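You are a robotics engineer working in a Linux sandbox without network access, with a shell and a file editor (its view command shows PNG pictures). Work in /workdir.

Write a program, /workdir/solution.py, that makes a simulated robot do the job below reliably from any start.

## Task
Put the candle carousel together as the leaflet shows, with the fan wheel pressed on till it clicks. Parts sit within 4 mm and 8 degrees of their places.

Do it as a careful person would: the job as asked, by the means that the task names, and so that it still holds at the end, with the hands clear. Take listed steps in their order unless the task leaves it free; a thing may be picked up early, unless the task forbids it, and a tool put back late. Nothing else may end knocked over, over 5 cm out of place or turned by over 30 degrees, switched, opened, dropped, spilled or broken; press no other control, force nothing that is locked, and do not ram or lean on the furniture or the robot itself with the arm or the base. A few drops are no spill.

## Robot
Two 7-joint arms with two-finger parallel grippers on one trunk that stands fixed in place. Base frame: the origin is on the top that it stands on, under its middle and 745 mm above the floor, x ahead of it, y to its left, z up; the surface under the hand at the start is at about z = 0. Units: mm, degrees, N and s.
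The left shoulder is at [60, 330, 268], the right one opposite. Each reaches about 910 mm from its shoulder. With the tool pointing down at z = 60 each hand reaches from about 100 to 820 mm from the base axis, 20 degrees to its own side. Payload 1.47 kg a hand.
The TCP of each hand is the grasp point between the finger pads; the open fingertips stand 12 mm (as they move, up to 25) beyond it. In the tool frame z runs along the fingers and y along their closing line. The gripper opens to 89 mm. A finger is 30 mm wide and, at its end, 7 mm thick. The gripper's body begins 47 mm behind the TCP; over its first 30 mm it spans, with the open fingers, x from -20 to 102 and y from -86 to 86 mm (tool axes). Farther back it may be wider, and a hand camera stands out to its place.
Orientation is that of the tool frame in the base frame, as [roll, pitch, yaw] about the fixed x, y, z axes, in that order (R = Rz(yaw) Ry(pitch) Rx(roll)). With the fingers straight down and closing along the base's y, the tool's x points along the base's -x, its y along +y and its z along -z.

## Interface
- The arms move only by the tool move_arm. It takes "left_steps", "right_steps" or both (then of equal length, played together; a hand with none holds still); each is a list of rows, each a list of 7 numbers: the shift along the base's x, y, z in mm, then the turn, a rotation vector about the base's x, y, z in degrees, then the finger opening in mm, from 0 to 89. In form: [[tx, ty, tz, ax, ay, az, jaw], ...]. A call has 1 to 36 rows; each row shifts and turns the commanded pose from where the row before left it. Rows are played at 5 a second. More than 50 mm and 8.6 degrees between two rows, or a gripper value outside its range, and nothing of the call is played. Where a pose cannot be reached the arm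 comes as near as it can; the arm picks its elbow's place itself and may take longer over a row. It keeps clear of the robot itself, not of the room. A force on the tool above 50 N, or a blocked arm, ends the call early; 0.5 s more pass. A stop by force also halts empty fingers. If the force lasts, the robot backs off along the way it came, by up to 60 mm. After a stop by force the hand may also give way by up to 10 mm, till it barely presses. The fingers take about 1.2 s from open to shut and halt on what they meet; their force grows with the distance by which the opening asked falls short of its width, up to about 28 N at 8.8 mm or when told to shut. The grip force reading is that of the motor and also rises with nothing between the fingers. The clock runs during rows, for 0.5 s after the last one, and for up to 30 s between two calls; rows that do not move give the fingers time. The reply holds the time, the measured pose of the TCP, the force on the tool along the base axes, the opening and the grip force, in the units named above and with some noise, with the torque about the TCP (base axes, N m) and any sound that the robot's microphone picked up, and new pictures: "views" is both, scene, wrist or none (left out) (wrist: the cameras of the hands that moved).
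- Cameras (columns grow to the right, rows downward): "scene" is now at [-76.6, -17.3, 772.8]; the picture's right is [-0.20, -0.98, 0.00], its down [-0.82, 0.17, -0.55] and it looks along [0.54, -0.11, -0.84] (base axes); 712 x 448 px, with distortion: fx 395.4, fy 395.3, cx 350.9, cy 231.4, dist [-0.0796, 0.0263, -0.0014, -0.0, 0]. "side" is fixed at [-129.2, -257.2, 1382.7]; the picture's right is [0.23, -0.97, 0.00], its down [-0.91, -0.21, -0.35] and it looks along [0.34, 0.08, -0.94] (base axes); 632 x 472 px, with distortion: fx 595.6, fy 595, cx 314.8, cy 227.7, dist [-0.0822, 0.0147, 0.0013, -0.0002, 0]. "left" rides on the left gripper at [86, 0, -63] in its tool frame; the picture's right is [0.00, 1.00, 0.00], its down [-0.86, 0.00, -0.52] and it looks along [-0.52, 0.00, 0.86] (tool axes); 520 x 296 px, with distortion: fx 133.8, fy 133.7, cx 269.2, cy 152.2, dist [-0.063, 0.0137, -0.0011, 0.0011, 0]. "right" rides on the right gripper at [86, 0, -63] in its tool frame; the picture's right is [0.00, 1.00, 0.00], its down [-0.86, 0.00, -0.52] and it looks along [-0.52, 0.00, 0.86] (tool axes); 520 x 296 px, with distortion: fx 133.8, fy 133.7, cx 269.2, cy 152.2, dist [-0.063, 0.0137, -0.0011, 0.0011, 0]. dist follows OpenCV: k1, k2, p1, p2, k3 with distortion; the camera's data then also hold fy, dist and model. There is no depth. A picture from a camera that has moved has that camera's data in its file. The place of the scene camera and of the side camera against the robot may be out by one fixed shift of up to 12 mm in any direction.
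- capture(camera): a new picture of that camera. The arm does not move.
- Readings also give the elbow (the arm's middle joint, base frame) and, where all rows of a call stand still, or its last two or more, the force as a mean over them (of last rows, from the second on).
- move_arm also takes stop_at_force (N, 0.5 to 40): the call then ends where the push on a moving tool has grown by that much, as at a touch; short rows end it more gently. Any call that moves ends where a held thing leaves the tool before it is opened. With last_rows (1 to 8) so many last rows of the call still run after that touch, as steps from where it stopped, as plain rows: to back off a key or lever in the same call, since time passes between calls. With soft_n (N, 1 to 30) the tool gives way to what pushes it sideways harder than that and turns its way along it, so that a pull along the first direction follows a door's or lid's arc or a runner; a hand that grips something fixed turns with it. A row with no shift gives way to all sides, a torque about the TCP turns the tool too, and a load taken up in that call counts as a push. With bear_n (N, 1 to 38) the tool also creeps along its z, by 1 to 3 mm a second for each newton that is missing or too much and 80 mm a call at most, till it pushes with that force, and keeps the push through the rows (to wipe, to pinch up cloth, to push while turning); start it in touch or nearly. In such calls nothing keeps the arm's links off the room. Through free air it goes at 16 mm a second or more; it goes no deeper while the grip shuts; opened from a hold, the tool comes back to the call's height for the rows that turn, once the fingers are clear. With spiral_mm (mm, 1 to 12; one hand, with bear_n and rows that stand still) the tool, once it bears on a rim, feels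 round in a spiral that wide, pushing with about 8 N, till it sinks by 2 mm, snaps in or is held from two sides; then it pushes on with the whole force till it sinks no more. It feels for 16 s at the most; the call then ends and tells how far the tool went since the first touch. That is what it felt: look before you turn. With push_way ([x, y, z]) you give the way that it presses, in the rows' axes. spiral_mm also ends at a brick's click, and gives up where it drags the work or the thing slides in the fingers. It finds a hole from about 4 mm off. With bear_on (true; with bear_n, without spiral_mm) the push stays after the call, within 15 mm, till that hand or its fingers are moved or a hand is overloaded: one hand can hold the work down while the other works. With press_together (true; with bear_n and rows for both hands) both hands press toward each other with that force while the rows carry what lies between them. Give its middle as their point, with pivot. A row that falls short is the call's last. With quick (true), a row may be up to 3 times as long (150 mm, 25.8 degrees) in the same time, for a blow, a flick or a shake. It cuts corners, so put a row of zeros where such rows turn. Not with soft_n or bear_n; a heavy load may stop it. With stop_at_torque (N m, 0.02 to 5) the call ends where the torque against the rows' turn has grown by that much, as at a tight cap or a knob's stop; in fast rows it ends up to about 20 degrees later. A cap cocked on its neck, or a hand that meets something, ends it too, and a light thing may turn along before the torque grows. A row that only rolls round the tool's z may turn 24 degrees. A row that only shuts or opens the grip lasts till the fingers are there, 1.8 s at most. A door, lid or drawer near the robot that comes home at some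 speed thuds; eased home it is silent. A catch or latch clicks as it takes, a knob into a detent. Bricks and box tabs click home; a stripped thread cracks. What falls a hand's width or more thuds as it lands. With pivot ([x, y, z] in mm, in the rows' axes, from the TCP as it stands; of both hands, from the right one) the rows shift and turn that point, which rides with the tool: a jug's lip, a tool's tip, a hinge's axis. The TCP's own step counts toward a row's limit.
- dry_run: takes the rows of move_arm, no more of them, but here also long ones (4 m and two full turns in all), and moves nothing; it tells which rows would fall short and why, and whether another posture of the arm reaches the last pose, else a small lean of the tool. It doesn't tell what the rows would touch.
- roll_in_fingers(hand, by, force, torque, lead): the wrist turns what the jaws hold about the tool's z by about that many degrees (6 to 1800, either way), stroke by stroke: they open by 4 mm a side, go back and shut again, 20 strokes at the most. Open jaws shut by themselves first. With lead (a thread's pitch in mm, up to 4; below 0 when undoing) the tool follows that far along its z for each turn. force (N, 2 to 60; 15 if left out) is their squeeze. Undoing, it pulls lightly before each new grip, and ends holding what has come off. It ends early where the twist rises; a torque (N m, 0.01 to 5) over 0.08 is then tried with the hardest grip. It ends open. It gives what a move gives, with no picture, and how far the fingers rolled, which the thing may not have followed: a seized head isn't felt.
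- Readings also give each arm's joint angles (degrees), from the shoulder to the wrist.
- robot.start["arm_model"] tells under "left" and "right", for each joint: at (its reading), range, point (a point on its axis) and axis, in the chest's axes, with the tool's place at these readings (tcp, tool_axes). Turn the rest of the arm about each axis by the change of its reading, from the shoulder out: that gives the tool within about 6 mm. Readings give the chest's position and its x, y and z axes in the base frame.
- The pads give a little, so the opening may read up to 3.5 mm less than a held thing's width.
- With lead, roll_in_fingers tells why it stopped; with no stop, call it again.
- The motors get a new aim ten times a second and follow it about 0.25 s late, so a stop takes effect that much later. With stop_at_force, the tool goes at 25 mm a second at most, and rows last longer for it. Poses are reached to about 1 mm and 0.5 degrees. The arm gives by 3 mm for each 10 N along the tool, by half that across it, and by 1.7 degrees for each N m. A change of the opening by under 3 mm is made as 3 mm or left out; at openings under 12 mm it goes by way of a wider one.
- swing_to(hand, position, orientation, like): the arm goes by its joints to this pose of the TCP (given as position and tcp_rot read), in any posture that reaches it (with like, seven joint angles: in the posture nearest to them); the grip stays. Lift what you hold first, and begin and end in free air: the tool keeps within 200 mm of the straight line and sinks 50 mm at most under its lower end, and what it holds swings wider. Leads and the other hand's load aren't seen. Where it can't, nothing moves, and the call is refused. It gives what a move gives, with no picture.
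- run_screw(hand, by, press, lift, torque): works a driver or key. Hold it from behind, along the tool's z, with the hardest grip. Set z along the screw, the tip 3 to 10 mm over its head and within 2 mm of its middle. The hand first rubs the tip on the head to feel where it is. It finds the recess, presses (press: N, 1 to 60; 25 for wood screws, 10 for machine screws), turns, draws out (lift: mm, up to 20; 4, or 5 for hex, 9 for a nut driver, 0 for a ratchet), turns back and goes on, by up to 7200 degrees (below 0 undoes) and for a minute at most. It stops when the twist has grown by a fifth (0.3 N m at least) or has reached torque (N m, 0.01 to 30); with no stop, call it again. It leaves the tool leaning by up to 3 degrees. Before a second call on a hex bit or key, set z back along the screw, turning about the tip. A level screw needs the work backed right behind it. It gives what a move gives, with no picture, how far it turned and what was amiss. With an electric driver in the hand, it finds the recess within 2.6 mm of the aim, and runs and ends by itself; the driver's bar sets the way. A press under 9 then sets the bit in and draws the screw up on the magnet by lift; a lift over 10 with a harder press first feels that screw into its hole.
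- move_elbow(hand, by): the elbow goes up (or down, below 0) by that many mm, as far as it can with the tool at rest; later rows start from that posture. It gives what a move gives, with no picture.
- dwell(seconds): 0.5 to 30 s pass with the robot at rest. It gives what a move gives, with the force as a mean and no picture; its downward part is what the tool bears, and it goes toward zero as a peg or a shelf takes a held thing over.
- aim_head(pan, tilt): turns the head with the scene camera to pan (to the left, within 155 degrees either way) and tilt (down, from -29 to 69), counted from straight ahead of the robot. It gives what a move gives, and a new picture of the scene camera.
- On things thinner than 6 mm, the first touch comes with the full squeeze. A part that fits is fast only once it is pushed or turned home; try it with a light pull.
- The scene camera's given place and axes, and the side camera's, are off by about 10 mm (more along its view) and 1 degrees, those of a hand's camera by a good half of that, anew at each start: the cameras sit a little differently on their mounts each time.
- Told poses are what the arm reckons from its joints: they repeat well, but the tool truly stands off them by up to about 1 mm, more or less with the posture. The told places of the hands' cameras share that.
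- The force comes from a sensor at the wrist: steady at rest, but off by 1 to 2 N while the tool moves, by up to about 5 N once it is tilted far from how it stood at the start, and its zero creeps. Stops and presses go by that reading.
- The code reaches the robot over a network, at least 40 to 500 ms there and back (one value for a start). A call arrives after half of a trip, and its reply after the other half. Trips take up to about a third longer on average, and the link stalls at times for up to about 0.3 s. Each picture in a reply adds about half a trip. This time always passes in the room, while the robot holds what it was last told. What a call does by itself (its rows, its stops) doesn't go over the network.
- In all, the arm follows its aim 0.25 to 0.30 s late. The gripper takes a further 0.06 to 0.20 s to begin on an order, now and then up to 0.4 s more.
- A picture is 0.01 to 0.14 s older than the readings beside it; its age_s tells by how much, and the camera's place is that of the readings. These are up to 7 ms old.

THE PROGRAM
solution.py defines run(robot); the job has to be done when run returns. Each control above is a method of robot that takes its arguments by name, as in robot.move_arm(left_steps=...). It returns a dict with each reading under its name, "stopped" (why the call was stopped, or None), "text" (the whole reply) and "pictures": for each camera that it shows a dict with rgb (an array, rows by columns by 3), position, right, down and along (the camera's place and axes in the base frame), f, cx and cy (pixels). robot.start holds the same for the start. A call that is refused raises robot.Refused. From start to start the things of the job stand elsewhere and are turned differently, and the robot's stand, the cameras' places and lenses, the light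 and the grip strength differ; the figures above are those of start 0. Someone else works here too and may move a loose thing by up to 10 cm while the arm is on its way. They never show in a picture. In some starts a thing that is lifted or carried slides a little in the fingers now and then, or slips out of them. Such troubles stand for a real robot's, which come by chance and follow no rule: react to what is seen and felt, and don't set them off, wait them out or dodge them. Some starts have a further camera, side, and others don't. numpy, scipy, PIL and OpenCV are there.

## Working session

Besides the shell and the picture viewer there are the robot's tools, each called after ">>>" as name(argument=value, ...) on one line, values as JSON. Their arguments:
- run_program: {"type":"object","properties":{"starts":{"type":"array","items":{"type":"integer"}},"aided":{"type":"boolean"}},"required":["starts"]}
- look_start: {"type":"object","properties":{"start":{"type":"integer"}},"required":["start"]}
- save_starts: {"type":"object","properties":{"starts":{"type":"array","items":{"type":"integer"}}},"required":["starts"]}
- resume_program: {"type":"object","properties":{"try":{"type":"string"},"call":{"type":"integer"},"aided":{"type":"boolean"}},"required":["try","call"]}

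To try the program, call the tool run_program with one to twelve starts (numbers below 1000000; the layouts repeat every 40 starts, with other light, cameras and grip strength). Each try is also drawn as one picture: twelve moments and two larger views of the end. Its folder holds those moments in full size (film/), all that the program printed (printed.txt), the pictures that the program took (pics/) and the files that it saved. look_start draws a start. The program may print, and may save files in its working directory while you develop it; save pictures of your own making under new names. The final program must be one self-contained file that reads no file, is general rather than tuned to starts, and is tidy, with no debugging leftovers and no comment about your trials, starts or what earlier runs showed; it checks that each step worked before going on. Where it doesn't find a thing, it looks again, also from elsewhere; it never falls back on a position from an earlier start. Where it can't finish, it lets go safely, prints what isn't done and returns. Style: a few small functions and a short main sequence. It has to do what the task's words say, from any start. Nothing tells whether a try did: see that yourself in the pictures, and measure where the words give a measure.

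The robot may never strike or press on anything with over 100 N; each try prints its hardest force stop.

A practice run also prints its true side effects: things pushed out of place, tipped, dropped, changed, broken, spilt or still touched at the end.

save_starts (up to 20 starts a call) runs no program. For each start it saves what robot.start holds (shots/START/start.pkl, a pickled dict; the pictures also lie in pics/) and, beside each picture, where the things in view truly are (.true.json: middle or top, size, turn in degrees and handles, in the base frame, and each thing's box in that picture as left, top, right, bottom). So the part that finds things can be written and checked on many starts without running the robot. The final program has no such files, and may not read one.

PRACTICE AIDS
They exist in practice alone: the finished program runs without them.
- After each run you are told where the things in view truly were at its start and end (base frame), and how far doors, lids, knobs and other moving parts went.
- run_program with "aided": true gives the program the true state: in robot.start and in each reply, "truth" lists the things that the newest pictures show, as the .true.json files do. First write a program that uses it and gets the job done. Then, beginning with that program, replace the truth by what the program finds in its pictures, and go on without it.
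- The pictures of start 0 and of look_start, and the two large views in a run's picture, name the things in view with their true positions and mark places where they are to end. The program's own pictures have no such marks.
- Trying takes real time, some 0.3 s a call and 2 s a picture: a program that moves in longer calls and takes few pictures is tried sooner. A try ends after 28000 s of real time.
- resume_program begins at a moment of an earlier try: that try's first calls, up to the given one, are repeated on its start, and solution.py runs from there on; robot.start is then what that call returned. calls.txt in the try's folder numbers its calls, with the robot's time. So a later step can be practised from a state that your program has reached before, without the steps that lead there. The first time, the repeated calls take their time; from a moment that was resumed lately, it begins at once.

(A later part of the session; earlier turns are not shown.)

```bash
cd /workdir; ls; ls runs 2>/dev/null | tail -20
```

```text
a1.py
a10.py
a11.py
a12.py
a13.py
a14.py
a15.py
a16.py
a17.py
a18.py
a19.py
a2.py
a20.py
a21.py
a22.py
a23.py
a24.py
a25.py
a26.py
a27.py
a28.py
a29.py
a3.py
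a30.py
a31.py
a32.py
a33.py
a34.py
a35.py
a36.py
a37.py
a38.py
a39.py
a4.py
a40.py
a41.py
a42.py
a43.py
a44.py
a45.py
a46.py
a47.py
a48.py
a49.py
a5.py
a50.py
a51.py
a52.py
a53.py
a54.py
a55.py
a56.py
a57.py
a58.py
a59.py
a6.py
a60.py
a61.py
a62.py
a63.py
a7.py
a70.py
a71.py
a72.py
a73.py
a74.py
a75.py
a76.py
a77.py
a78.py
a79.py
a8.py
a9.py
base0.py
build.sh
cal0.py
cal0_left.npy
cal0_right.npy
cal1.py
cal1_left.npy
cal1_right.npy
dump.py
dv.py
e1.py
e2.py
e3.py
e4.py
e5.py
fake.py
geo.py
gs.py
kin0.py
mont.py
ortho.py
pics
runs
rv.py
shots
sim.py
solution.py
src
st.py
start0
survey.py
t.py
t2.py
t_fin.py
t_find.py
tr.sh
tv.sh
v
057_start307
057_start308
057_start309
057_start310
057_start311
058_start303
059_start303
060_start303
061_start312
061_start313
061_start314
061_start315
061_start316
061_start317
061_start318
061_start319
061_start320
061_start321
061_start322
061_start323
```

```bash
cd /workdir; cat runs/061_start315/printed.txt; ls runs/061_start315 runs/061_start315/film; wc -l runs/061_start315/calls.txt; cat runs/061_start318/printed.txt
```

```text
Trouble: there is no room to grip the finial
Trouble: there is no room to grip the finial
Trouble: there is no room to grip the finial
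Trouble: there is no room to grip the finial
Trouble: there is no room to grip the finial
Trouble: there is no room to grip the finial
Trouble: the fingers missed the finial: they stood at 30 mm
Trouble: there is no room to grip the finial
Trouble: there is no room to grip the finial
Trouble: the fingers missed the finial: they stood at 30 mm
Trouble: there is no room to grip the finial
Trouble: there is no room to grip the finial
Trouble: the fingers missed the finial: they stood at 30 mm
Trouble: there is no room to grip the finial
Trouble: there is no room to grip the finial
Trouble: there is no room to grip the finial
Trouble: there is no room to grip the finial
Trouble: there is no room to grip the finial
Not done: finial
runs/061_start315:
calls.txt
film
film.png
pics
printed.txt
solution.py

runs/061_start315/film:
00_0s.png
01_48s.png
02_126s.png
03_247s.png
04_380s.png
05_584s.png
06_890s.png
07_1096s.png
08_1350s.png
09_1660s.png
10_2300s.png
11_2598s.png
1102 runs/061_start315/calls.txt
Trouble: there is no room to grip the vane
Trouble: the other hand cannot take the vane
Trouble: the fingers missed the vane: they stood at 27 mm
Trouble: the fingers missed the vane: they stood at 27 mm
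Trouble: the fingers missed the vane: they stood at 27 mm
Trouble: the fingers missed the vane: they stood at 16 mm
Trouble: the fingers missed the vane: they stood at 16 mm
Trouble: the fingers missed the vane: they stood at 16 mm
Trouble: the fingers missed the vane: they stood at 16 mm
The carousel is complete.
```

```bash
cd /workdir; cat src/p7_work.py
```

```text
# ---------------------------------------------------------------- handling

def take(cell, arm, part, choice):
    """Shut the fingers on a part, after a last look at it."""
    grip, tool, planned = choice.grip, choice.frame @ choice.grip.tool, part.pose
    arm.set_jaw(min(arm.jaw, grip.width + TAKING))
    travel(cell, arm, backed(tool, grip.standoff), choice.joints)
    arm.set_jaw(grip.width + TAKING)
    pictures, slack = [arm.picture()], (4, 4, .3, .3, .3, 3)
    if arm.other.held:
        pictures, slack = pictures + [arm.other.picture()], (4, 4, 4, 6, 6, 6)
        measure_held(cell, arm.other, pictures)
    where, score = fit(part.shape, part.pose, cell.views(pictures, part), (5, 4, 3, 2, 2, 1.5), slack)
    if score < .2 or length(step_between(planned, where) * [1, 1, 1, .6, .6, .6]) > 10:
        raise Trouble(f'the {part.kind} is not where it was')
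    tool = where @ inverse(planned) @ tool
    arm.approach(backed(tool, grip.standoff - 22))
    arm.glide(tool, pace=3, stop_at_force=5)
    if apart(arm.tool, tool) < 3.5:
        arm.set_jaw(0)
    if arm.jaw or not -5 < arm.width - grip.width < 5:
        width = arm.width
        arm.set_jaw(grip.width + TAKING)
        arm.glide(backed(tool, grip.standoff), pace=10)
        raise Trouble(f'the fingers missed the {part.kind}: they stood at {width:.0f} mm')
    arm.grip = grip._replace(width=max(arm.width, grip.width - 1.5))
    arm.hold(part, tool @ inverse(grip.tool))


def let_go(arm):
    """Open the fingers and draw them off the part."""
    arm.held = None
    arm.set_jaw(arm.grip.width + LEAVING + 1)
    arm.glide(backed(arm.aim, arm.grip.standoff), pace=10)


def ways_into_the_open(cell, part):
    """Shifts along the table that take a part away from the things beside it, the best first."""
    points, around = CHANCE.choice(part.points(), 150), np.concatenate([thing.points() for thing in cell.things(part)])
    plan = Room(around[around[:, 2] > points[:, 2].min() + 4] * FLAT, (120, cell.low[1], -np.inf), cell.high)
    shifts = np.concatenate([ring(distance, 0, range(0, 360, 15))[:, :3, 3] for distance in range(40, 250, 40)])
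    shifts = shifts @ cell.part('rack').pose[:3, :3].T
    gaps = plan.gap((points * FLAT + np.linspace(0, shifts, 25)[:, :, None])[..., None, :])
    merits = gaps.mean(2) + gaps.min(2) - 200 * np.maximum.accumulate((gaps < 3).mean(2))
    gains = merits[-1] - merits[0] - length(shifts) / 10
    return shifts[np.argsort(-gains)[:min(20, (gains > 0).sum())]]


def pushes(arm, room, part, shift, count=4000):
    """Poses with one fingertip just behind a part, for pushing it by this shift: the tools, their postures and their costs."""
    way, own, quarters = unit(shift), Room(part.points()), CHANCE.integers(4, size=count)
    tips = CHANCE.choice(part.points(), count) - 16 * way - 3 * UP + CHANCE.uniform(-12, 12, (count, 3)) * FLAT
    fingers = pose(tips, CHANCE.normal(0, 15, (count, 3)) * FLAT) @ pointing_down(bearing(way) + 90 * quarters)
    tools = fingers @ pose((0, CHANCE.choice([-1, 1]) * (PUSHING / 2 + 3), -tip_reach(PUSHING)))
    costs = abs(np.cross(tips - part.middle(), way)[:, 2]) / 8 - quarters % 2
    behind = (placed(tools, hand_corners(PUSHING))[..., 2].min(1) > 2) & (own.hand_gap(tools, PUSHING) > 3)
    bites = sum(own.hand_gap(shifted(tools[behind], 12 * way + height * UP), PUSHING) == 0 for height in (2.5, 5, 8))
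    tools, costs = tools[behind][bites > 0], (costs[behind] - bites)[bites > 0]
    if not len(tools):
        return [], [], []
    joints, strain = arm.reach(tools)
    last, end_strain = arm.follow(shifted(tools, shift), joints, 10)
    gaps = [room.hand_gap(shifted(tools, done), PUSHING) for done in np.linspace(0, shift, int(length(shift) / 25) + 2)]
    gaps += [room.hand_gap(shifted(tools, end + height * UP), PUSHING) - 3 for end in (0, shift) for height in (18, 35)]
    gaps = np.min([*gaps, room.link_gap(arm, joints), room.link_gap(arm, last)], 0)
    return tools, joints, np.where(gaps > 1.5, costs + (strain + end_strain) / 40 - gaps.clip(0, 6) / 2, np.inf)


def push(arm, part, tool, shift):
    """Lower a finger behind a part, push the part along, and lift the finger."""
    if arm.glide(tool, pace=3, stop_at_force=4):
        arm.glide(raised(tool, 35), pace=10)
        return
    arm.glide(shifted(tool, shift), pace=5, stop_at_force=6)
    part.pose = shifted(part.pose, (arm.tool - tool)[:3, 3] * FLAT)
    arm.glide(shifted(arm.aim, 35 * UP - 4 * unit(shift)), pace=10)


def shove(cell, part):
    """Push a part that is hemmed in into the open. One that stands upright is left alone at first."""
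    arm = cell.nearer_arm(part.middle())
    if angle(part.pose[:3, 2], UP) < 20 and len(arm.setbacks) < 2:
        return
    for shift in ways_into_the_open(cell, part):
        tools, joints, costs = pushes(arm, cell.room(arm, part), part, shift)
        if min(costs, default=np.inf) < 2:
            park(cell, arm.other)
            arm.set_jaw(PUSHING)
            if (best := visit(cell, arm, raised(tools, 35), joints, costs)) is not None:
                return push(arm, part, tools[best], shift)


def pick_up(cell, part, step):
    """Take a part and lift it. If it sticks, or brings along what it stands in, it is set back."""
    try:
        choice, arm = plan_pick(cell, part, step)
        park(cell, arm.other)
        take(cell, arm, part, choice)
    except Trouble:
        shove(cell, part)
        raise
    taken = arm.aim
    if arm.glide(raised(taken, LIFT), pace=4, stop_at_force=12) or arm.load() > 1.5:
        arm.glide(taken, pace=4, stop_at_force=12)
        let_go(arm)
        raise Trouble(f'the {part.kind} is stuck')


def random_frames(arm, tilts, low, high, count=3000):
    """Poses of a held part with the tool in a box, tilted toward the other arm's side."""
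    heading, tilt, yaw = CHANCE.uniform((-130, tilts[0], 0), (-50, tilts[1], 360), (count, 3)).T
    tools = pose(CHANCE.uniform(low, high, (count, 3))) @ turn('z', arm.sign * heading) @ turn('y', -tilt) @ pointing_down(yaw)
    return tools @ inverse(arm.grip.tool)


def meetings(cell, giver, choice):
    """Places for the hands to meet, off the carousel: the giver's poses and postures, their costs, and the taker's choices."""
    taker, part = giver.other, giver.held
    frames = random_frames(giver, (10, 95), (170, cell.middle() - 330, 170), (480, cell.middle() + 330, 340))
    turns = choice.frame[CHANCE.choice(len(choice.frame), len(frames))]
    gives, takes = frames @ giver.grip.tool, frames @ turns @ choice.grip.tool
    near = (1 - length(frames[:, :2, 3] - cell.part('base').pose[:2, 3]) / 220).clip(0)
    shared = 2 * near + frames[:, 2, 3] / 200 + taker.sign * takes[:, 1, 2]
    leans = (angle(gives[:, :3, 2], -UP) / 45) ** 2 + (angle(takes[:, :3, 2], -UP) / 45) ** 2
    best = np.argsort(shared + leans)[:250]
    best = best[np.argsort(shared[best] + leans[best] + (giver.reach(gives[best])[1] + taker.reach(takes[best])[1]) / 20)[:36]]
    giving, postures = Station(giver, cell.room(giver), frames[best], LEAVING, LIFT).rate(giver.grip)
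    taking, joints = Station(taker, cell.room(taker), (frames @ turns)[best], TAKING, LIFT).rate(choice.grip)
    crowded = cell.room(giver).gap(placed(frames[best], part.shape.skin[::5])) < 30
    choices = [choice._replace(frame=frame, joints=posture) for frame, posture in zip((frames @ turns)[best], joints)]
    return gives[best], postures, shared[best] + giving + taking + 9 * crowded, choices


def hand_over(cell, giver, step):
    """Pass the part to the other hand, which takes it so that it can be seated. If it cannot, the part is laid down."""
    taker, part = giver.other, giver.held
    choice = Relay(cell, taker, step).best(giver.grip)
    if choice.grip is None:
        put_down(cell, giver)
        raise Trouble(f'the other hand cannot take the {part.kind}')
    park(cell, taker)
    tools, postures, costs, choices = meetings(cell, giver, choice)
    meeting = visit(cell, giver, tools, postures, costs)
    if meeting is None:
        raise Trouble('there is no place for the hands to meet')
    take(cell, taker, part, choices[meeting])
    let_go(giver)
    park(cell, giver)


def put_down(cell, arm):
    """Lay the held part on its side on a free spot of the table, or lower it where it is if there is none."""
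    shape, room = arm.held.shape, cell.room(arm)
    frames = random_frames(arm, (-45, 45), (130, cell.low[1] + 170, 0), (500, cell.high[1] - 170, 0))
    frames[:, 2, 3] += 2 - placed(frames, shape.corners[::3])[..., 2].min(1)
    middles = placed(frames, shape.middle[None])[:, 0]
    dislike = middles[:, 2] / 10 - 3 * abs(frames[:, 2, 1]) + (shape.radius + 60 - room.tree.query(middles)[0]).clip(0) / 10
    costs, joints = Station(arm, room, frames, LEAVING, LIFT, lambda tools: dislike).rate(arm.grip)
    attempt(park, cell, arm.other)
    visit(cell, arm, raised(frames @ arm.grip.tool, LIFT), joints, costs)
    arm.glide(raised(arm.aim, -lowest(arm, arm.aim) - 5), pace=2.5, stop_at_force=4)
    let_go(arm)


# ---------------------------------------------------------------- seating

def pecks(tool):
    """Offsets at which to feel for a hole, the likeliest first. The hand's camera is least sure along its own view."""
    grid = np.array([(1.8 * (i + j % 2 / 2), 1.5 * j, 0) for i in range(-4, 5) for j in range(-2, 3)])
    return placed(turn('z', bearing(tool[:3, 1]) + 90), grid[np.argsort(length(grid * (1, 1.7, 0)))])


def hover(cell, arm, step):
    """Bring the held part over a free seat. Returns the seat and the arms that see it, or None if the grip will not do."""
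    for _ in range(4):
        choice = seat_station(cell, arm, step, arm.held).best(arm.grip)
        if choice.cost > 9:
            return None
        seated = choice.frame @ arm.grip.tool
        go(cell, arm, raised(seated, step.depth + HOVER), choice.joints)
        arms = watchers(cell, arm, raised(choice.frame, step.depth)[:3, 3], seated)
        seat = sight(cell, arms, step, choice.frame)
        if length(step_between(raised(seat, step.depth + HOVER), arm.held.pose)) < 8:
            return seat, arms
    raise Trouble(f'the {step.kind} does not come to rest over its seat')


def sight(cell, arms, step, seat):
    """Measure the first arm's part against its seat. Returns the seat."""
    pictures, parent = [arm.picture() for arm in arms], cell.part(step.parent)
    seat = inverse(parent.pose) @ seat
    track(cell, step.parent, pictures)
    seat = parent.pose @ seat
    if max([register(cell, picture, parent, raised(seat, step.depth)[:3, 3]) for picture in pictures]) < .22:
        raise Trouble(f'the {step.parent} is not seen in its place')
    measure_held(cell, arms[0], pictures)
    return seat


def lower(arm, seat, depth):
    """Lower the held part till it rests; once it is in, give way to the hole. Returns its height over the seat."""
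    part = arm.held
    arm.glide(raised(arm.aim, seat[2, 3] - 3 - part.pose[2, 3]), pace=1, stop_at_force=3)
    height = part.pose[2, 3] - seat[2, 3]
    if height > depth + 1.5:  # It has met the rim early, so it sits lower in the fingers than was thought.
        arm.hold(part, raised(part.pose, depth - height))
    elif 1.5 < height < depth - 1:
        arm.play(np.zeros((12, 6)), bear_n=5, soft_n=1.5, push_way=[0, 0, -1])
    return part.pose[2, 3] - seat[2, 3]


def feel_peg(arm, seat, depth):
    """A vane looks much the same either way up. If its peg points down, it touches the hub beside the socket."""
    beside = seat @ pose((6, 0, 0)) @ arm.grip.tool
    arm.approach(raised(beside, depth + HOVER - 6))
    touched = arm.glide(raised(beside, 3), pace=1.5, stop_at_force=3)
    arm.glide(raised(beside, depth + HOVER - 6), pace=10)
    if not touched:
        arm.hold(arm.held, arm.held.pose @ pose((0, 0, 32), (180, 0, 0)))
        raise Trouble('the vane is upside down')


def insert(cell, arms, step, seat):
    """Feel the held part into its seat, with a new look whenever some pecks have failed."""
    arm = arms[0]
    for count in (1, 7, 23):
        clearance = HOVER - 6
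        for offset in pecks(arm.tool)[:count]:
            arm.approach(shifted(seat, offset + (step.depth + clearance) * UP) @ arm.grip.tool)
            height, clearance = lower(arm, seat, step.depth), 4
            if height < min(step.depth / 2 - 1, 4):
                return
            arm.glide(raised(arm.aim, step.depth + clearance - height), pace=10)
        arm.glide(raised(seat, step.depth + HOVER) @ arm.grip.tool)
        seat = sight(cell, arms, step, seat)
    raise Trouble(f'the {step.kind} does not go in')


def is_seated(cell, part):
    """Count a part as built if it sits in one of its seats."""
    for seat in seats_under(cell, part):
        cell.loose.remove(part)
        cell.built.append(Thing(part.kind, seat))
        return True
    return False


def confirm(cell, arms, step, part):
    """Look at a part that was just let go. If it is not clearly seated, it is the next to get a closer look."""
    pictures = [arm.picture() for arm in arms]
    track(cell, step.parent, pictures)
    cell.loose.remove(part)
    seen = recognise(cell, part.kind, part.pose, cell.views(pictures))
    cell.loose.insert(0, seen)
    if not (len(arms) > 1 and is_seated(cell, seen)):
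        cell.loose[0] = part


def mount(cell, step):
    """One go at putting a part into its place, from wherever the last go has left things."""
    if not cell.holder():
        part = locate(cell, step.kind)
        if is_seated(cell, part):
            return
        pick_up(cell, part, step)
    for _ in range(3):
        arm, part = cell.holder(), cell.holder().held
        if ready := hover(cell, arm, step):
            seat, arms = ready
            if step.kind == 'vane':
                feel_peg(arm, seat, step.depth)
            insert(cell, arms, step, seat)
            let_go(arm)
            return confirm(cell, arms, step, part)
        hand_over(cell, arm, step)
    raise Trouble(f'no hand can seat the {step.kind}')


def press_wheel(cell):
    """Press on the hub with shut fingers until the wheel clicks."""
    arm = cell.nearer_arm(cell.part('wheel').middle())
    on_hub = pointing_down(-90 * arm.sign) @ pose((0, 0, -tip_reach(0)))
    go(cell, arm, shifted(on_hub, cell.part('wheel').pose[:3, 3] + 40 * UP))
    arm.set_jaw(0)
    track(cell, 'wheel', [arm.picture()])
    hub = shifted(on_hub, cell.part('wheel').pose[:3, 3])
    arm.approach(raised(hub, 8))
    arm.rest()
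    zero, clicks = arm.force, arm.clicks
    arm.glide(raised(hub, -5), pace=1.5, stop_at_force=4)
    for _ in range(30):
        if arm.clicks > clicks or (arm.force - zero)[2] > 38:
            break
        drift = .6 * step_between(arm.tool, hub)[:2]
        arm.play([[*drift, -1.5, 0, 0, 0], np.zeros(6), np.zeros(6)])
    arm.glide(raised(hub, 15), pace=3)
    arm.glide(raised(hub, 50))
    if arm.clicks == clicks:
        raise Trouble('the wheel did not click')


# ---------------------------------------------------------------- the job

def clear_ground(cell):
    """Move the finial away if it is where the vanes would leave no room to grip it. Lying, it needs more room."""
    def overhung(part):
        return length((part.middle() - cell.part('base').middle())[:2]) < 165 - 43 * part.pose[2, 2]

    if not cell.holder() and any(part.kind in TWINS and overhung(part) for part in cell.loose):
        if overhung(finial := locate(cell, 'finial')):
            pick_up(cell, finial, STEP_OF['finial'])
    if cell.holder():
        put_down(cell, cell.holder())


def look_over(cell):
    """Look at the finished carousel. A vane that is not seen in its seat counts as loose again."""
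    pictures = close_ups(cell, cell.part('wheel'))
    if not pictures:
        raise Trouble('no hand gets a last view of the carousel')
    track(cell, 'wheel', pictures)
    for vane in [thing for thing in cell.built if thing.kind == 'vane']:
        if fit(vane.shape, vane.pose, cell.views(pictures, vane), (3, 2, 1.5), (1, 1, 1, 2, 2, 4))[1] < .2:
            cell.built.remove(vane)
            cell.loose.insert(0, vane)


def assemble(cell, step):
    """Do one step of the leaflet. A part that keeps giving trouble is put down and taken anew."""
    if step.kind == 'vane':
        attempt(clear_ground, cell, tries=5)
    troubles = 0
    for _ in range(2 * len(step.seats) + 16):
        if not free_seats(cell, step):
            break
        worked = attempt(mount, cell, step)
        for arm in cell.arms:
            arm.setbacks = [] if worked else arm.setbacks + [arm.goal]
        troubles = troubles + 1 if cell.holder() else 0
        if troubles > 2:
            attempt(put_down, cell, cell.holder())
    return not free_seats(cell, step) and (step.kind != 'wheel' or attempt(press_wheel, cell, tries=3))


def build(cell, steps):
    """Do the steps in their order. Returns those that are not done."""
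    return list(itertools.dropwhile(lambda step: assemble(cell, step), steps))


def run(robot):
    cell = Cell(robot)
    undone = build(cell, STEPS) if attempt(survey, cell, tries=2) else STEPS
    if not undone:
        attempt(look_over, cell)
        undone = build(cell, STEPS[-2:])
    if cell.holder():
        attempt(put_down, cell, cell.holder())
    for arm in cell.arms:
        attempt(park, cell, arm)
    print('Not done: ' + ', '.join(step.kind for step in undone) if undone else 'The carousel is complete.')
```

View /workdir/runs/061_start315/film.png

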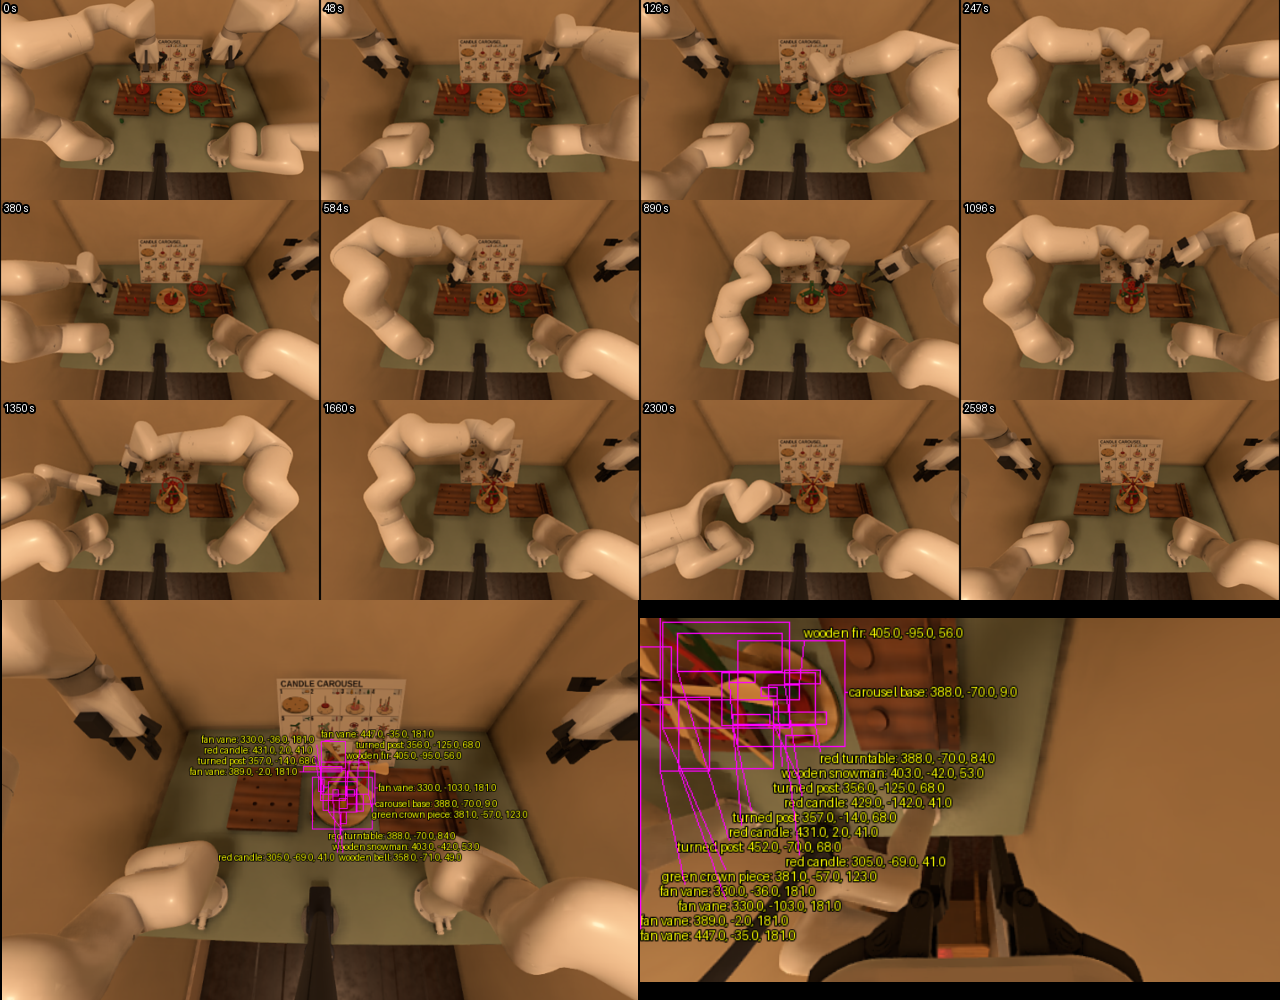

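```bash
cd /workdir; cat src/p5_grips.py; ls runs/061_start315/pics | tail -30
```

```text
# ---------------------------------------------------------------- steps and grips

# The leaflet's steps: the part, the part that its seats are reckoned from, those seats, and how deep it goes in.
Step = collections.namedtuple('Step', 'kind parent seats depth')
STEPS = [
    Step('turntable', 'base', ring(0, 4.5, [60]), 13.5),
    Step('fir', 'turntable', ring(FIGURE_RING, DISC_TOP - 8, [240]), 8),
    Step('snowman', 'turntable', ring(FIGURE_RING, DISC_TOP - 8, [0]), 8),
    Step('bell', 'turntable', ring(FIGURE_RING, DISC_TOP - 8, [120]), 8),
    Step('post', 'base', ring(POST_RING, 4.5, [0, 120, 240]), 13.5),
    Step('crown', 'base', ring(0, 128, [0]), 45.5),
    Step('candle', 'base', ring(CANDLE_RING, 4, [60, 180, 300]), 15),
    Step('wheel', 'crown', ring(0, 50, [30]), 10.5),
    Step('vane', 'wheel', ring(VANE_RING, -10, range(0, 360, 60)), 10),
    Step('finial', 'wheel', ring(0, -9, [0]), 9),
]
STEP_OF = {step.kind: step for step in STEPS}
SPINNING = 'turntable', 'fir', 'snowman', 'bell', 'wheel', 'vane', 'finial'
FOLDS = {'turntable': 3, 'crown': 3, 'wheel': 6, 'vane': 1}


def symmetries(kind):
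    return turn('z', np.arange(0, 360, 360 / FOLDS.get(kind, 24)))


def pinch(point, width, depth, cost=0, rolls=(0,), yaws=(0,), play=200):
    """A place to pinch a part: the width there, how far the tips go past it, and the tilt that costs 1."""
    return [(pose(point, (roll, 0, 0)) @ turn('z', yaw), width, depth, cost, play) for roll in rolls for yaw in yaws]


PINCHES = {
    'turntable': pinch((0, 0, 125), 8, 17, yaws=(0, 30, 60, 90), play=20) + pinch((0, 0, 55), 14, 12, 2, yaws=(0, 60)),
    'fir': pinch((0, 0, 31), 21.6, 9) + pinch((0, 0, 44), 16, 9, 1) + pinch((0, 0, 14.5), 26, 9, 1),
    'snowman': pinch((0, 0, 38), 18, 9) + pinch((0, 0, 19), 25, 9, 1),
    'bell': pinch((0, 0, 27), 19, 9) + pinch((0, 0, 10), 26, 9, 1) + pinch((0, 0, 46), 6.6, 6, 2),
    'post': pinch((0, 0, 106), 18, 11) + pinch((0, 0, 70), 16.4, 9, .5) + pinch((0, 0, 35), 17, 9, 1),
    'crown': (pinch((40, 0, -5), 24, 3, yaws=[180], play=15) + pinch((40, 0, -5), 24, 3, .5, play=15)),
    'candle': pinch((0, 0, 56), 14, 7.5) + pinch((0, 0, 20), 14, 7.5, 1),
    'wheel': pinch((0, 0, -7), 60, 7, yaws=[30], play=10) + pinch((0, 0, -20), 24, 4, 1, rolls=[180], play=20),
    'vane': (pinch((22, 0, 16), 10, 3.5, yaws=[180], play=15) + pinch((22, 0, 16), 10, 3.5, 1.5, play=15)
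             + pinch((85, 0, 16), 2, -3, 4, (-60, 120), (0, 180), 20) + pinch((47, 0, 16), 13.5, 5, 2, (-90, 90), (0, 180), 15)
             + pinch((-5, 0, 16), 10, 6, 2, [180], (0, 180), 20) + pinch((26, 0, 16), 12, 5, 3, (-90, 90), (0, 180), 15)
             + pinch((26, 0, 16), 15, 6, 4, (-135, -45, 45, 135), (0, 180), 10)),
    'finial': pinch((0, 0, 32), 17, 8) + pinch((0, 0, 11), 15.6, 8, 1),
}

# A grip: the tool's pose in the part's frame, and how far back the fingers are clear of the part.
Grip = collections.namedtuple('Grip', 'cost tool width standoff')
Choice = collections.namedtuple('Choice', 'cost grip frame joints')
TAKING, LEAVING = 14, 9  # How much wider than a part the fingers open.
PUSHING = 50  # The opening at which one finger pushes a part.
HOVER, LIFT = 18, 45  # How far over its seat a part is measured, and how far it is lifted at first.


@functools.lru_cache(None)
def grips(kind):
    """All the ways to hold a part in which only the pads touch it."""
    shape, found = SHAPES[kind], []
    room = Room(shape.skin[::2])
    for (frame, width, depth, cost, play), tilt in itertools.product(PINCHES[kind], range(-120, 121, 10)):
        for side, short in itertools.product((0, -5, 5, -10, 10), (0, 1.3, 2.6, 4)) if abs(tilt) <= 2 * play else ():
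            tool = frame @ pointing_down(0, tilt) @ pose((side, 0, depth - short - tip_reach(width)))
            if room.hand_gap(tool[None], width + TAKING)[0] > 2 and room.hand_gap(tool[None], width + 3)[0] > 0:
                standoff = 55 - local(tool, shape.corners)[:, 2].min()
                found.append(Grip(cost + (tilt / play) ** 2 + (side / 10) ** 2 + (short / 3.5) ** 2, tool, width, standoff))
    return found


class Station:
    """The poses, of which any will do, in which an arm is to take or leave a part."""

    def __init__(self, arm, room, frames, spare, rise, dislike=lambda tools: 0, floor=0):
        self.arm, self.room, self.frames, self.spare, self.rise = arm, room, frames, spare, rise
        self.dislike, self.floor = dislike, floor

    def rough(self, grip):
        """The least that each pose can cost: by the tool's tilt and its depth under the floor; endless in the table."""
        tools = self.frames @ grip.tool
        corners = np.r_[hand_corners(grip.width), hand_corners(grip.width + self.spare)]
        heights = (tools[:, 2, :3] @ corners.T).min(1) + tools[:, 2, 3]
        costs = (angle(tools[:, :3, 2], -UP) / 45) ** 2 + 3 * (self.floor - heights).clip(0, 2) + self.dislike(tools)
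        return np.where(heights > .5, costs + 3 * sum(likeness(tools, setback, 120) for setback in self.arm.setbacks), np.inf)

    def rate(self, grip):
        """The cost of each pose, with the way in and the way out, and the posture for it."""
        costs, tools = self.rough(grip), self.frames @ grip.tool
        costs[np.argsort(costs)[36:]] = np.inf
        ways = [tools, backed(tools, grip.standoff), raised(tools, self.rise), backed(tools, 18), raised(tools, self.rise / 2)]
        gaps, joints = np.where(np.isfinite(costs), Room.FAR, 0.), np.zeros((len(tools), 7))
        for way, jaw in [(tools, grip.width)] + [(way, grip.width + self.spare) for way in ways]:
            if (free := gaps > 1).any():
                gaps[free] = np.minimum(gaps[free], self.room.hand_gap(way[free], jaw))
        if (free := gaps > 1).any():
            joints[free] = self.arm.reach(tools[free])[0]
            postures, strain = self.arm.follow(np.concatenate([way[free] for way in ways[:3]]), np.tile(joints[free], (3, 1)), 10)
            costs[free] += strain.reshape(3, -1).max(0) / 20
            gaps[free] = np.minimum(gaps[free], self.room.link_gap(self.arm, postures).reshape(3, -1).min(0) - 5)
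        return np.where(gaps > 1, costs + ((8 - gaps).clip(0) / 4) ** 2 + (Room.FAR - gaps) / 100, np.inf), joints

    def best(self, grip):
        costs, joints = self.rate(grip)
        return Choice(costs.min(), grip, self.frames[costs.argmin()], joints[costs.argmin()])


def cheapest(kind, *stations, enough=4, limit=25):
    """Grips that suit all the stations, the cheapest first, each as its choice at the first station."""
    bounds = np.array([grip.cost + sum(np.min(station.rough(grip)) for station in stations) for grip in grips(kind)])
    tools, found = np.array([grip.tool for grip in grips(kind)]), []
    for _ in range(200):
        index = bounds.argmin()
        content = len(found) >= enough and min(each.cost for each in found) < bounds[index] + len(found) / enough
        if content or bounds[index] > limit:
            break
        grip = grips(kind)[index]
        choice = stations[0].best(grip)
        cost = grip.cost + choice.cost
        for station in stations[1:]:
            cost += station.best(grip).cost if np.isfinite(cost) else 0
        found += [choice._replace(cost=cost)] * bool(np.isfinite(cost))
        bounds += min(1.5, (cost - bounds[index]).clip(0) / 3) * likeness(tools, grip.tool, 12)
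        bounds[index] = np.inf
    return sorted(found, key=lambda choice: choice.cost)


class Relay:
    """The ways in which an arm can take a part from the other hand and then seat it."""

    def __init__(self, cell, arm, step):
        self.turns = symmetries(step.kind)
        self.choices = cheapest(step.kind, seat_station(cell, arm, step), enough=20)

    def rough(self, given):
        tips = [placed(grip.tool, np.array([[0, 0, 15]]))[0] for grip in [given] + [each.grip for each in self.choices[:1]]]
        return max(0, 35 - length(tips[0] - tips[-1])) / 10

    def best(self, given):
        """The best grip beside the given one, with those turns of the part that keep the hands apart."""
        hands = np.concatenate([hand_shape(round(given.width + spare)).skin for spare in (0, LEAVING)])
        room, best = Room(placed(given.tool, hands[hands[:, 2] > -130])), Choice(np.inf, None, None, None)
        for choice in self.choices:
            if choice.cost < best.cost:
                tools, gaps = self.turns @ choice.grip.tool, np.full(len(self.turns), 9.)
                for back, spare in ((0, 0), (0, TAKING), (25, TAKING)):
                    if (free := gaps > 2.5).any():
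                        gaps[free] = np.minimum(gaps[free], room.hand_gap(backed(tools[free], back), choice.grip.width + spare))
                cost = choice.cost + ((9 - gaps.max()) / 3) ** 2
                if gaps.max() > 2.5 and cost < best.cost:
                    best = choice._replace(cost=cost, frame=self.turns[gaps > max(2.5, gaps.max() - 1)])
        return best


def free_seats(cell, step):
    seats = [seat for parent in cell.built if parent.kind == step.parent for seat in parent.pose @ step.seats]
    return [seat for seat in seats if not any(thing.kind == step.kind and apart(thing.pose, seat) < 12 for thing in cell.built)]


def seats_under(cell, part):
    """The free seats that a part is seen to sit in: one or none."""
    step, middle = STEP_OF[part.kind], pose(part.shape.middle)

    def holds(seat):
        errors = step_between(seat @ symmetries(step.kind) @ middle, part.pose @ middle)
        return ((length(errors[:, :3]) < 3.5) & (length(errors[:, 3:5]) < 6) & (abs(errors[:, 5]) < 8)).any()

    return [seat for seat in free_seats(cell, step) if part.sure > .15 and holds(seat)]


def seat_station(cell, arm, step, but=None):
    """Where to leave a part. It is best held near its peg, with the camera outside the carousel and low down."""
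    axis = cell.part('base').pose[:2, 3]
    frames = np.concatenate([seat @ symmetries(step.kind) for seat in free_seats(cell, step)])

    def dislike(tools):
        outside = length(tools[:, :2, 3] + EYE[0] * tools[:, :2, 0] - axis) - length(tools[:, :2, 3] - axis)
        lever = length(tools[:, :2, 3] + 15 * tools[:, :2, 2] - frames[:, :2, 3])
        return 1.5 * (tools[:, 2, 0] + .3).clip(0) + (EYE[0] - outside) / 400 + (lever - 50).clip(0)

    return Station(arm, cell.room(arm, but), frames, LEAVING, step.depth + HOVER, dislike)


def pick_station(cell, arm, part):
    """Where to take a part. A vane may be taken a little askew: the fingers roll it as they shut."""
    frames, askew = part.pose @ symmetries(part.kind), 0
    if part.kind == 'vane':
        rolls = np.array([0, -12, 12, -24, 24])
        frames, askew = part.pose @ pose((0, 0, 16)) @ turn('x', rolls) @ pose((0, 0, -16)), (rolls / 15) ** 2
    elif part.kind == 'crown':
        frames = np.r_[frames, frames @ pose((0, 0, -10), (180, 0, 0))]
    elif part.kind not in FOLDS:
        frames = frames @ turn('z', bearing(part.pose[2]))
    bottom = part.points()[:, 2].min()
    return Station(arm, cell.room(arm, part), frames, TAKING, LIFT, lambda tools: askew, (bottom + 2) * (bottom > 5))


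def plan_pick(cell, part, step):
    """The grip and the arm for a part: one that also seats it, else one for passing it on, else any."""
    sources = [pick_station(cell, arm, part) for arm in cell.arms if arm.sign * (part.middle()[1] - cell.middle()) > -260]
    sequels = [(0, lambda arm: [seat_station(cell, arm, step, part)]),
               (3, lambda arm: [Relay(cell, arm.other, step)]),
               (12, lambda arm: [])]
    plans = []
    for extra, sequel in sequels:
        for source in sources:
            limit = min([25] + [cost for cost, _, _ in plans]) - extra
            if limit > 4 * bool(extra):
                choices = cheapest(part.kind, source, *sequel(source.arm), limit=limit)
                plans += [(choice.cost + extra, choice, source.arm) for choice in choices]
    if not plans:
        raise Trouble(f'there is no room to grip the {part.kind}')
    return min(plans, key=lambda plan: plan[0])[1:]
925_right.json
925_right.png
931_left.json
931_left.png
935_left.json
935_left.png
944_left.json
944_left.png
949_left.json
949_left.png
954_left.json
954_left.png
959_left.json
959_left.png
964_left.json
964_left.png
968_left.json
968_left.png
972_left.json
972_left.png
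977_left.json
977_left.png
983_left.json
983_left.png
987_left.json
987_left.png
995_left.json
995_left.png
999_left.json
999_left.png
```

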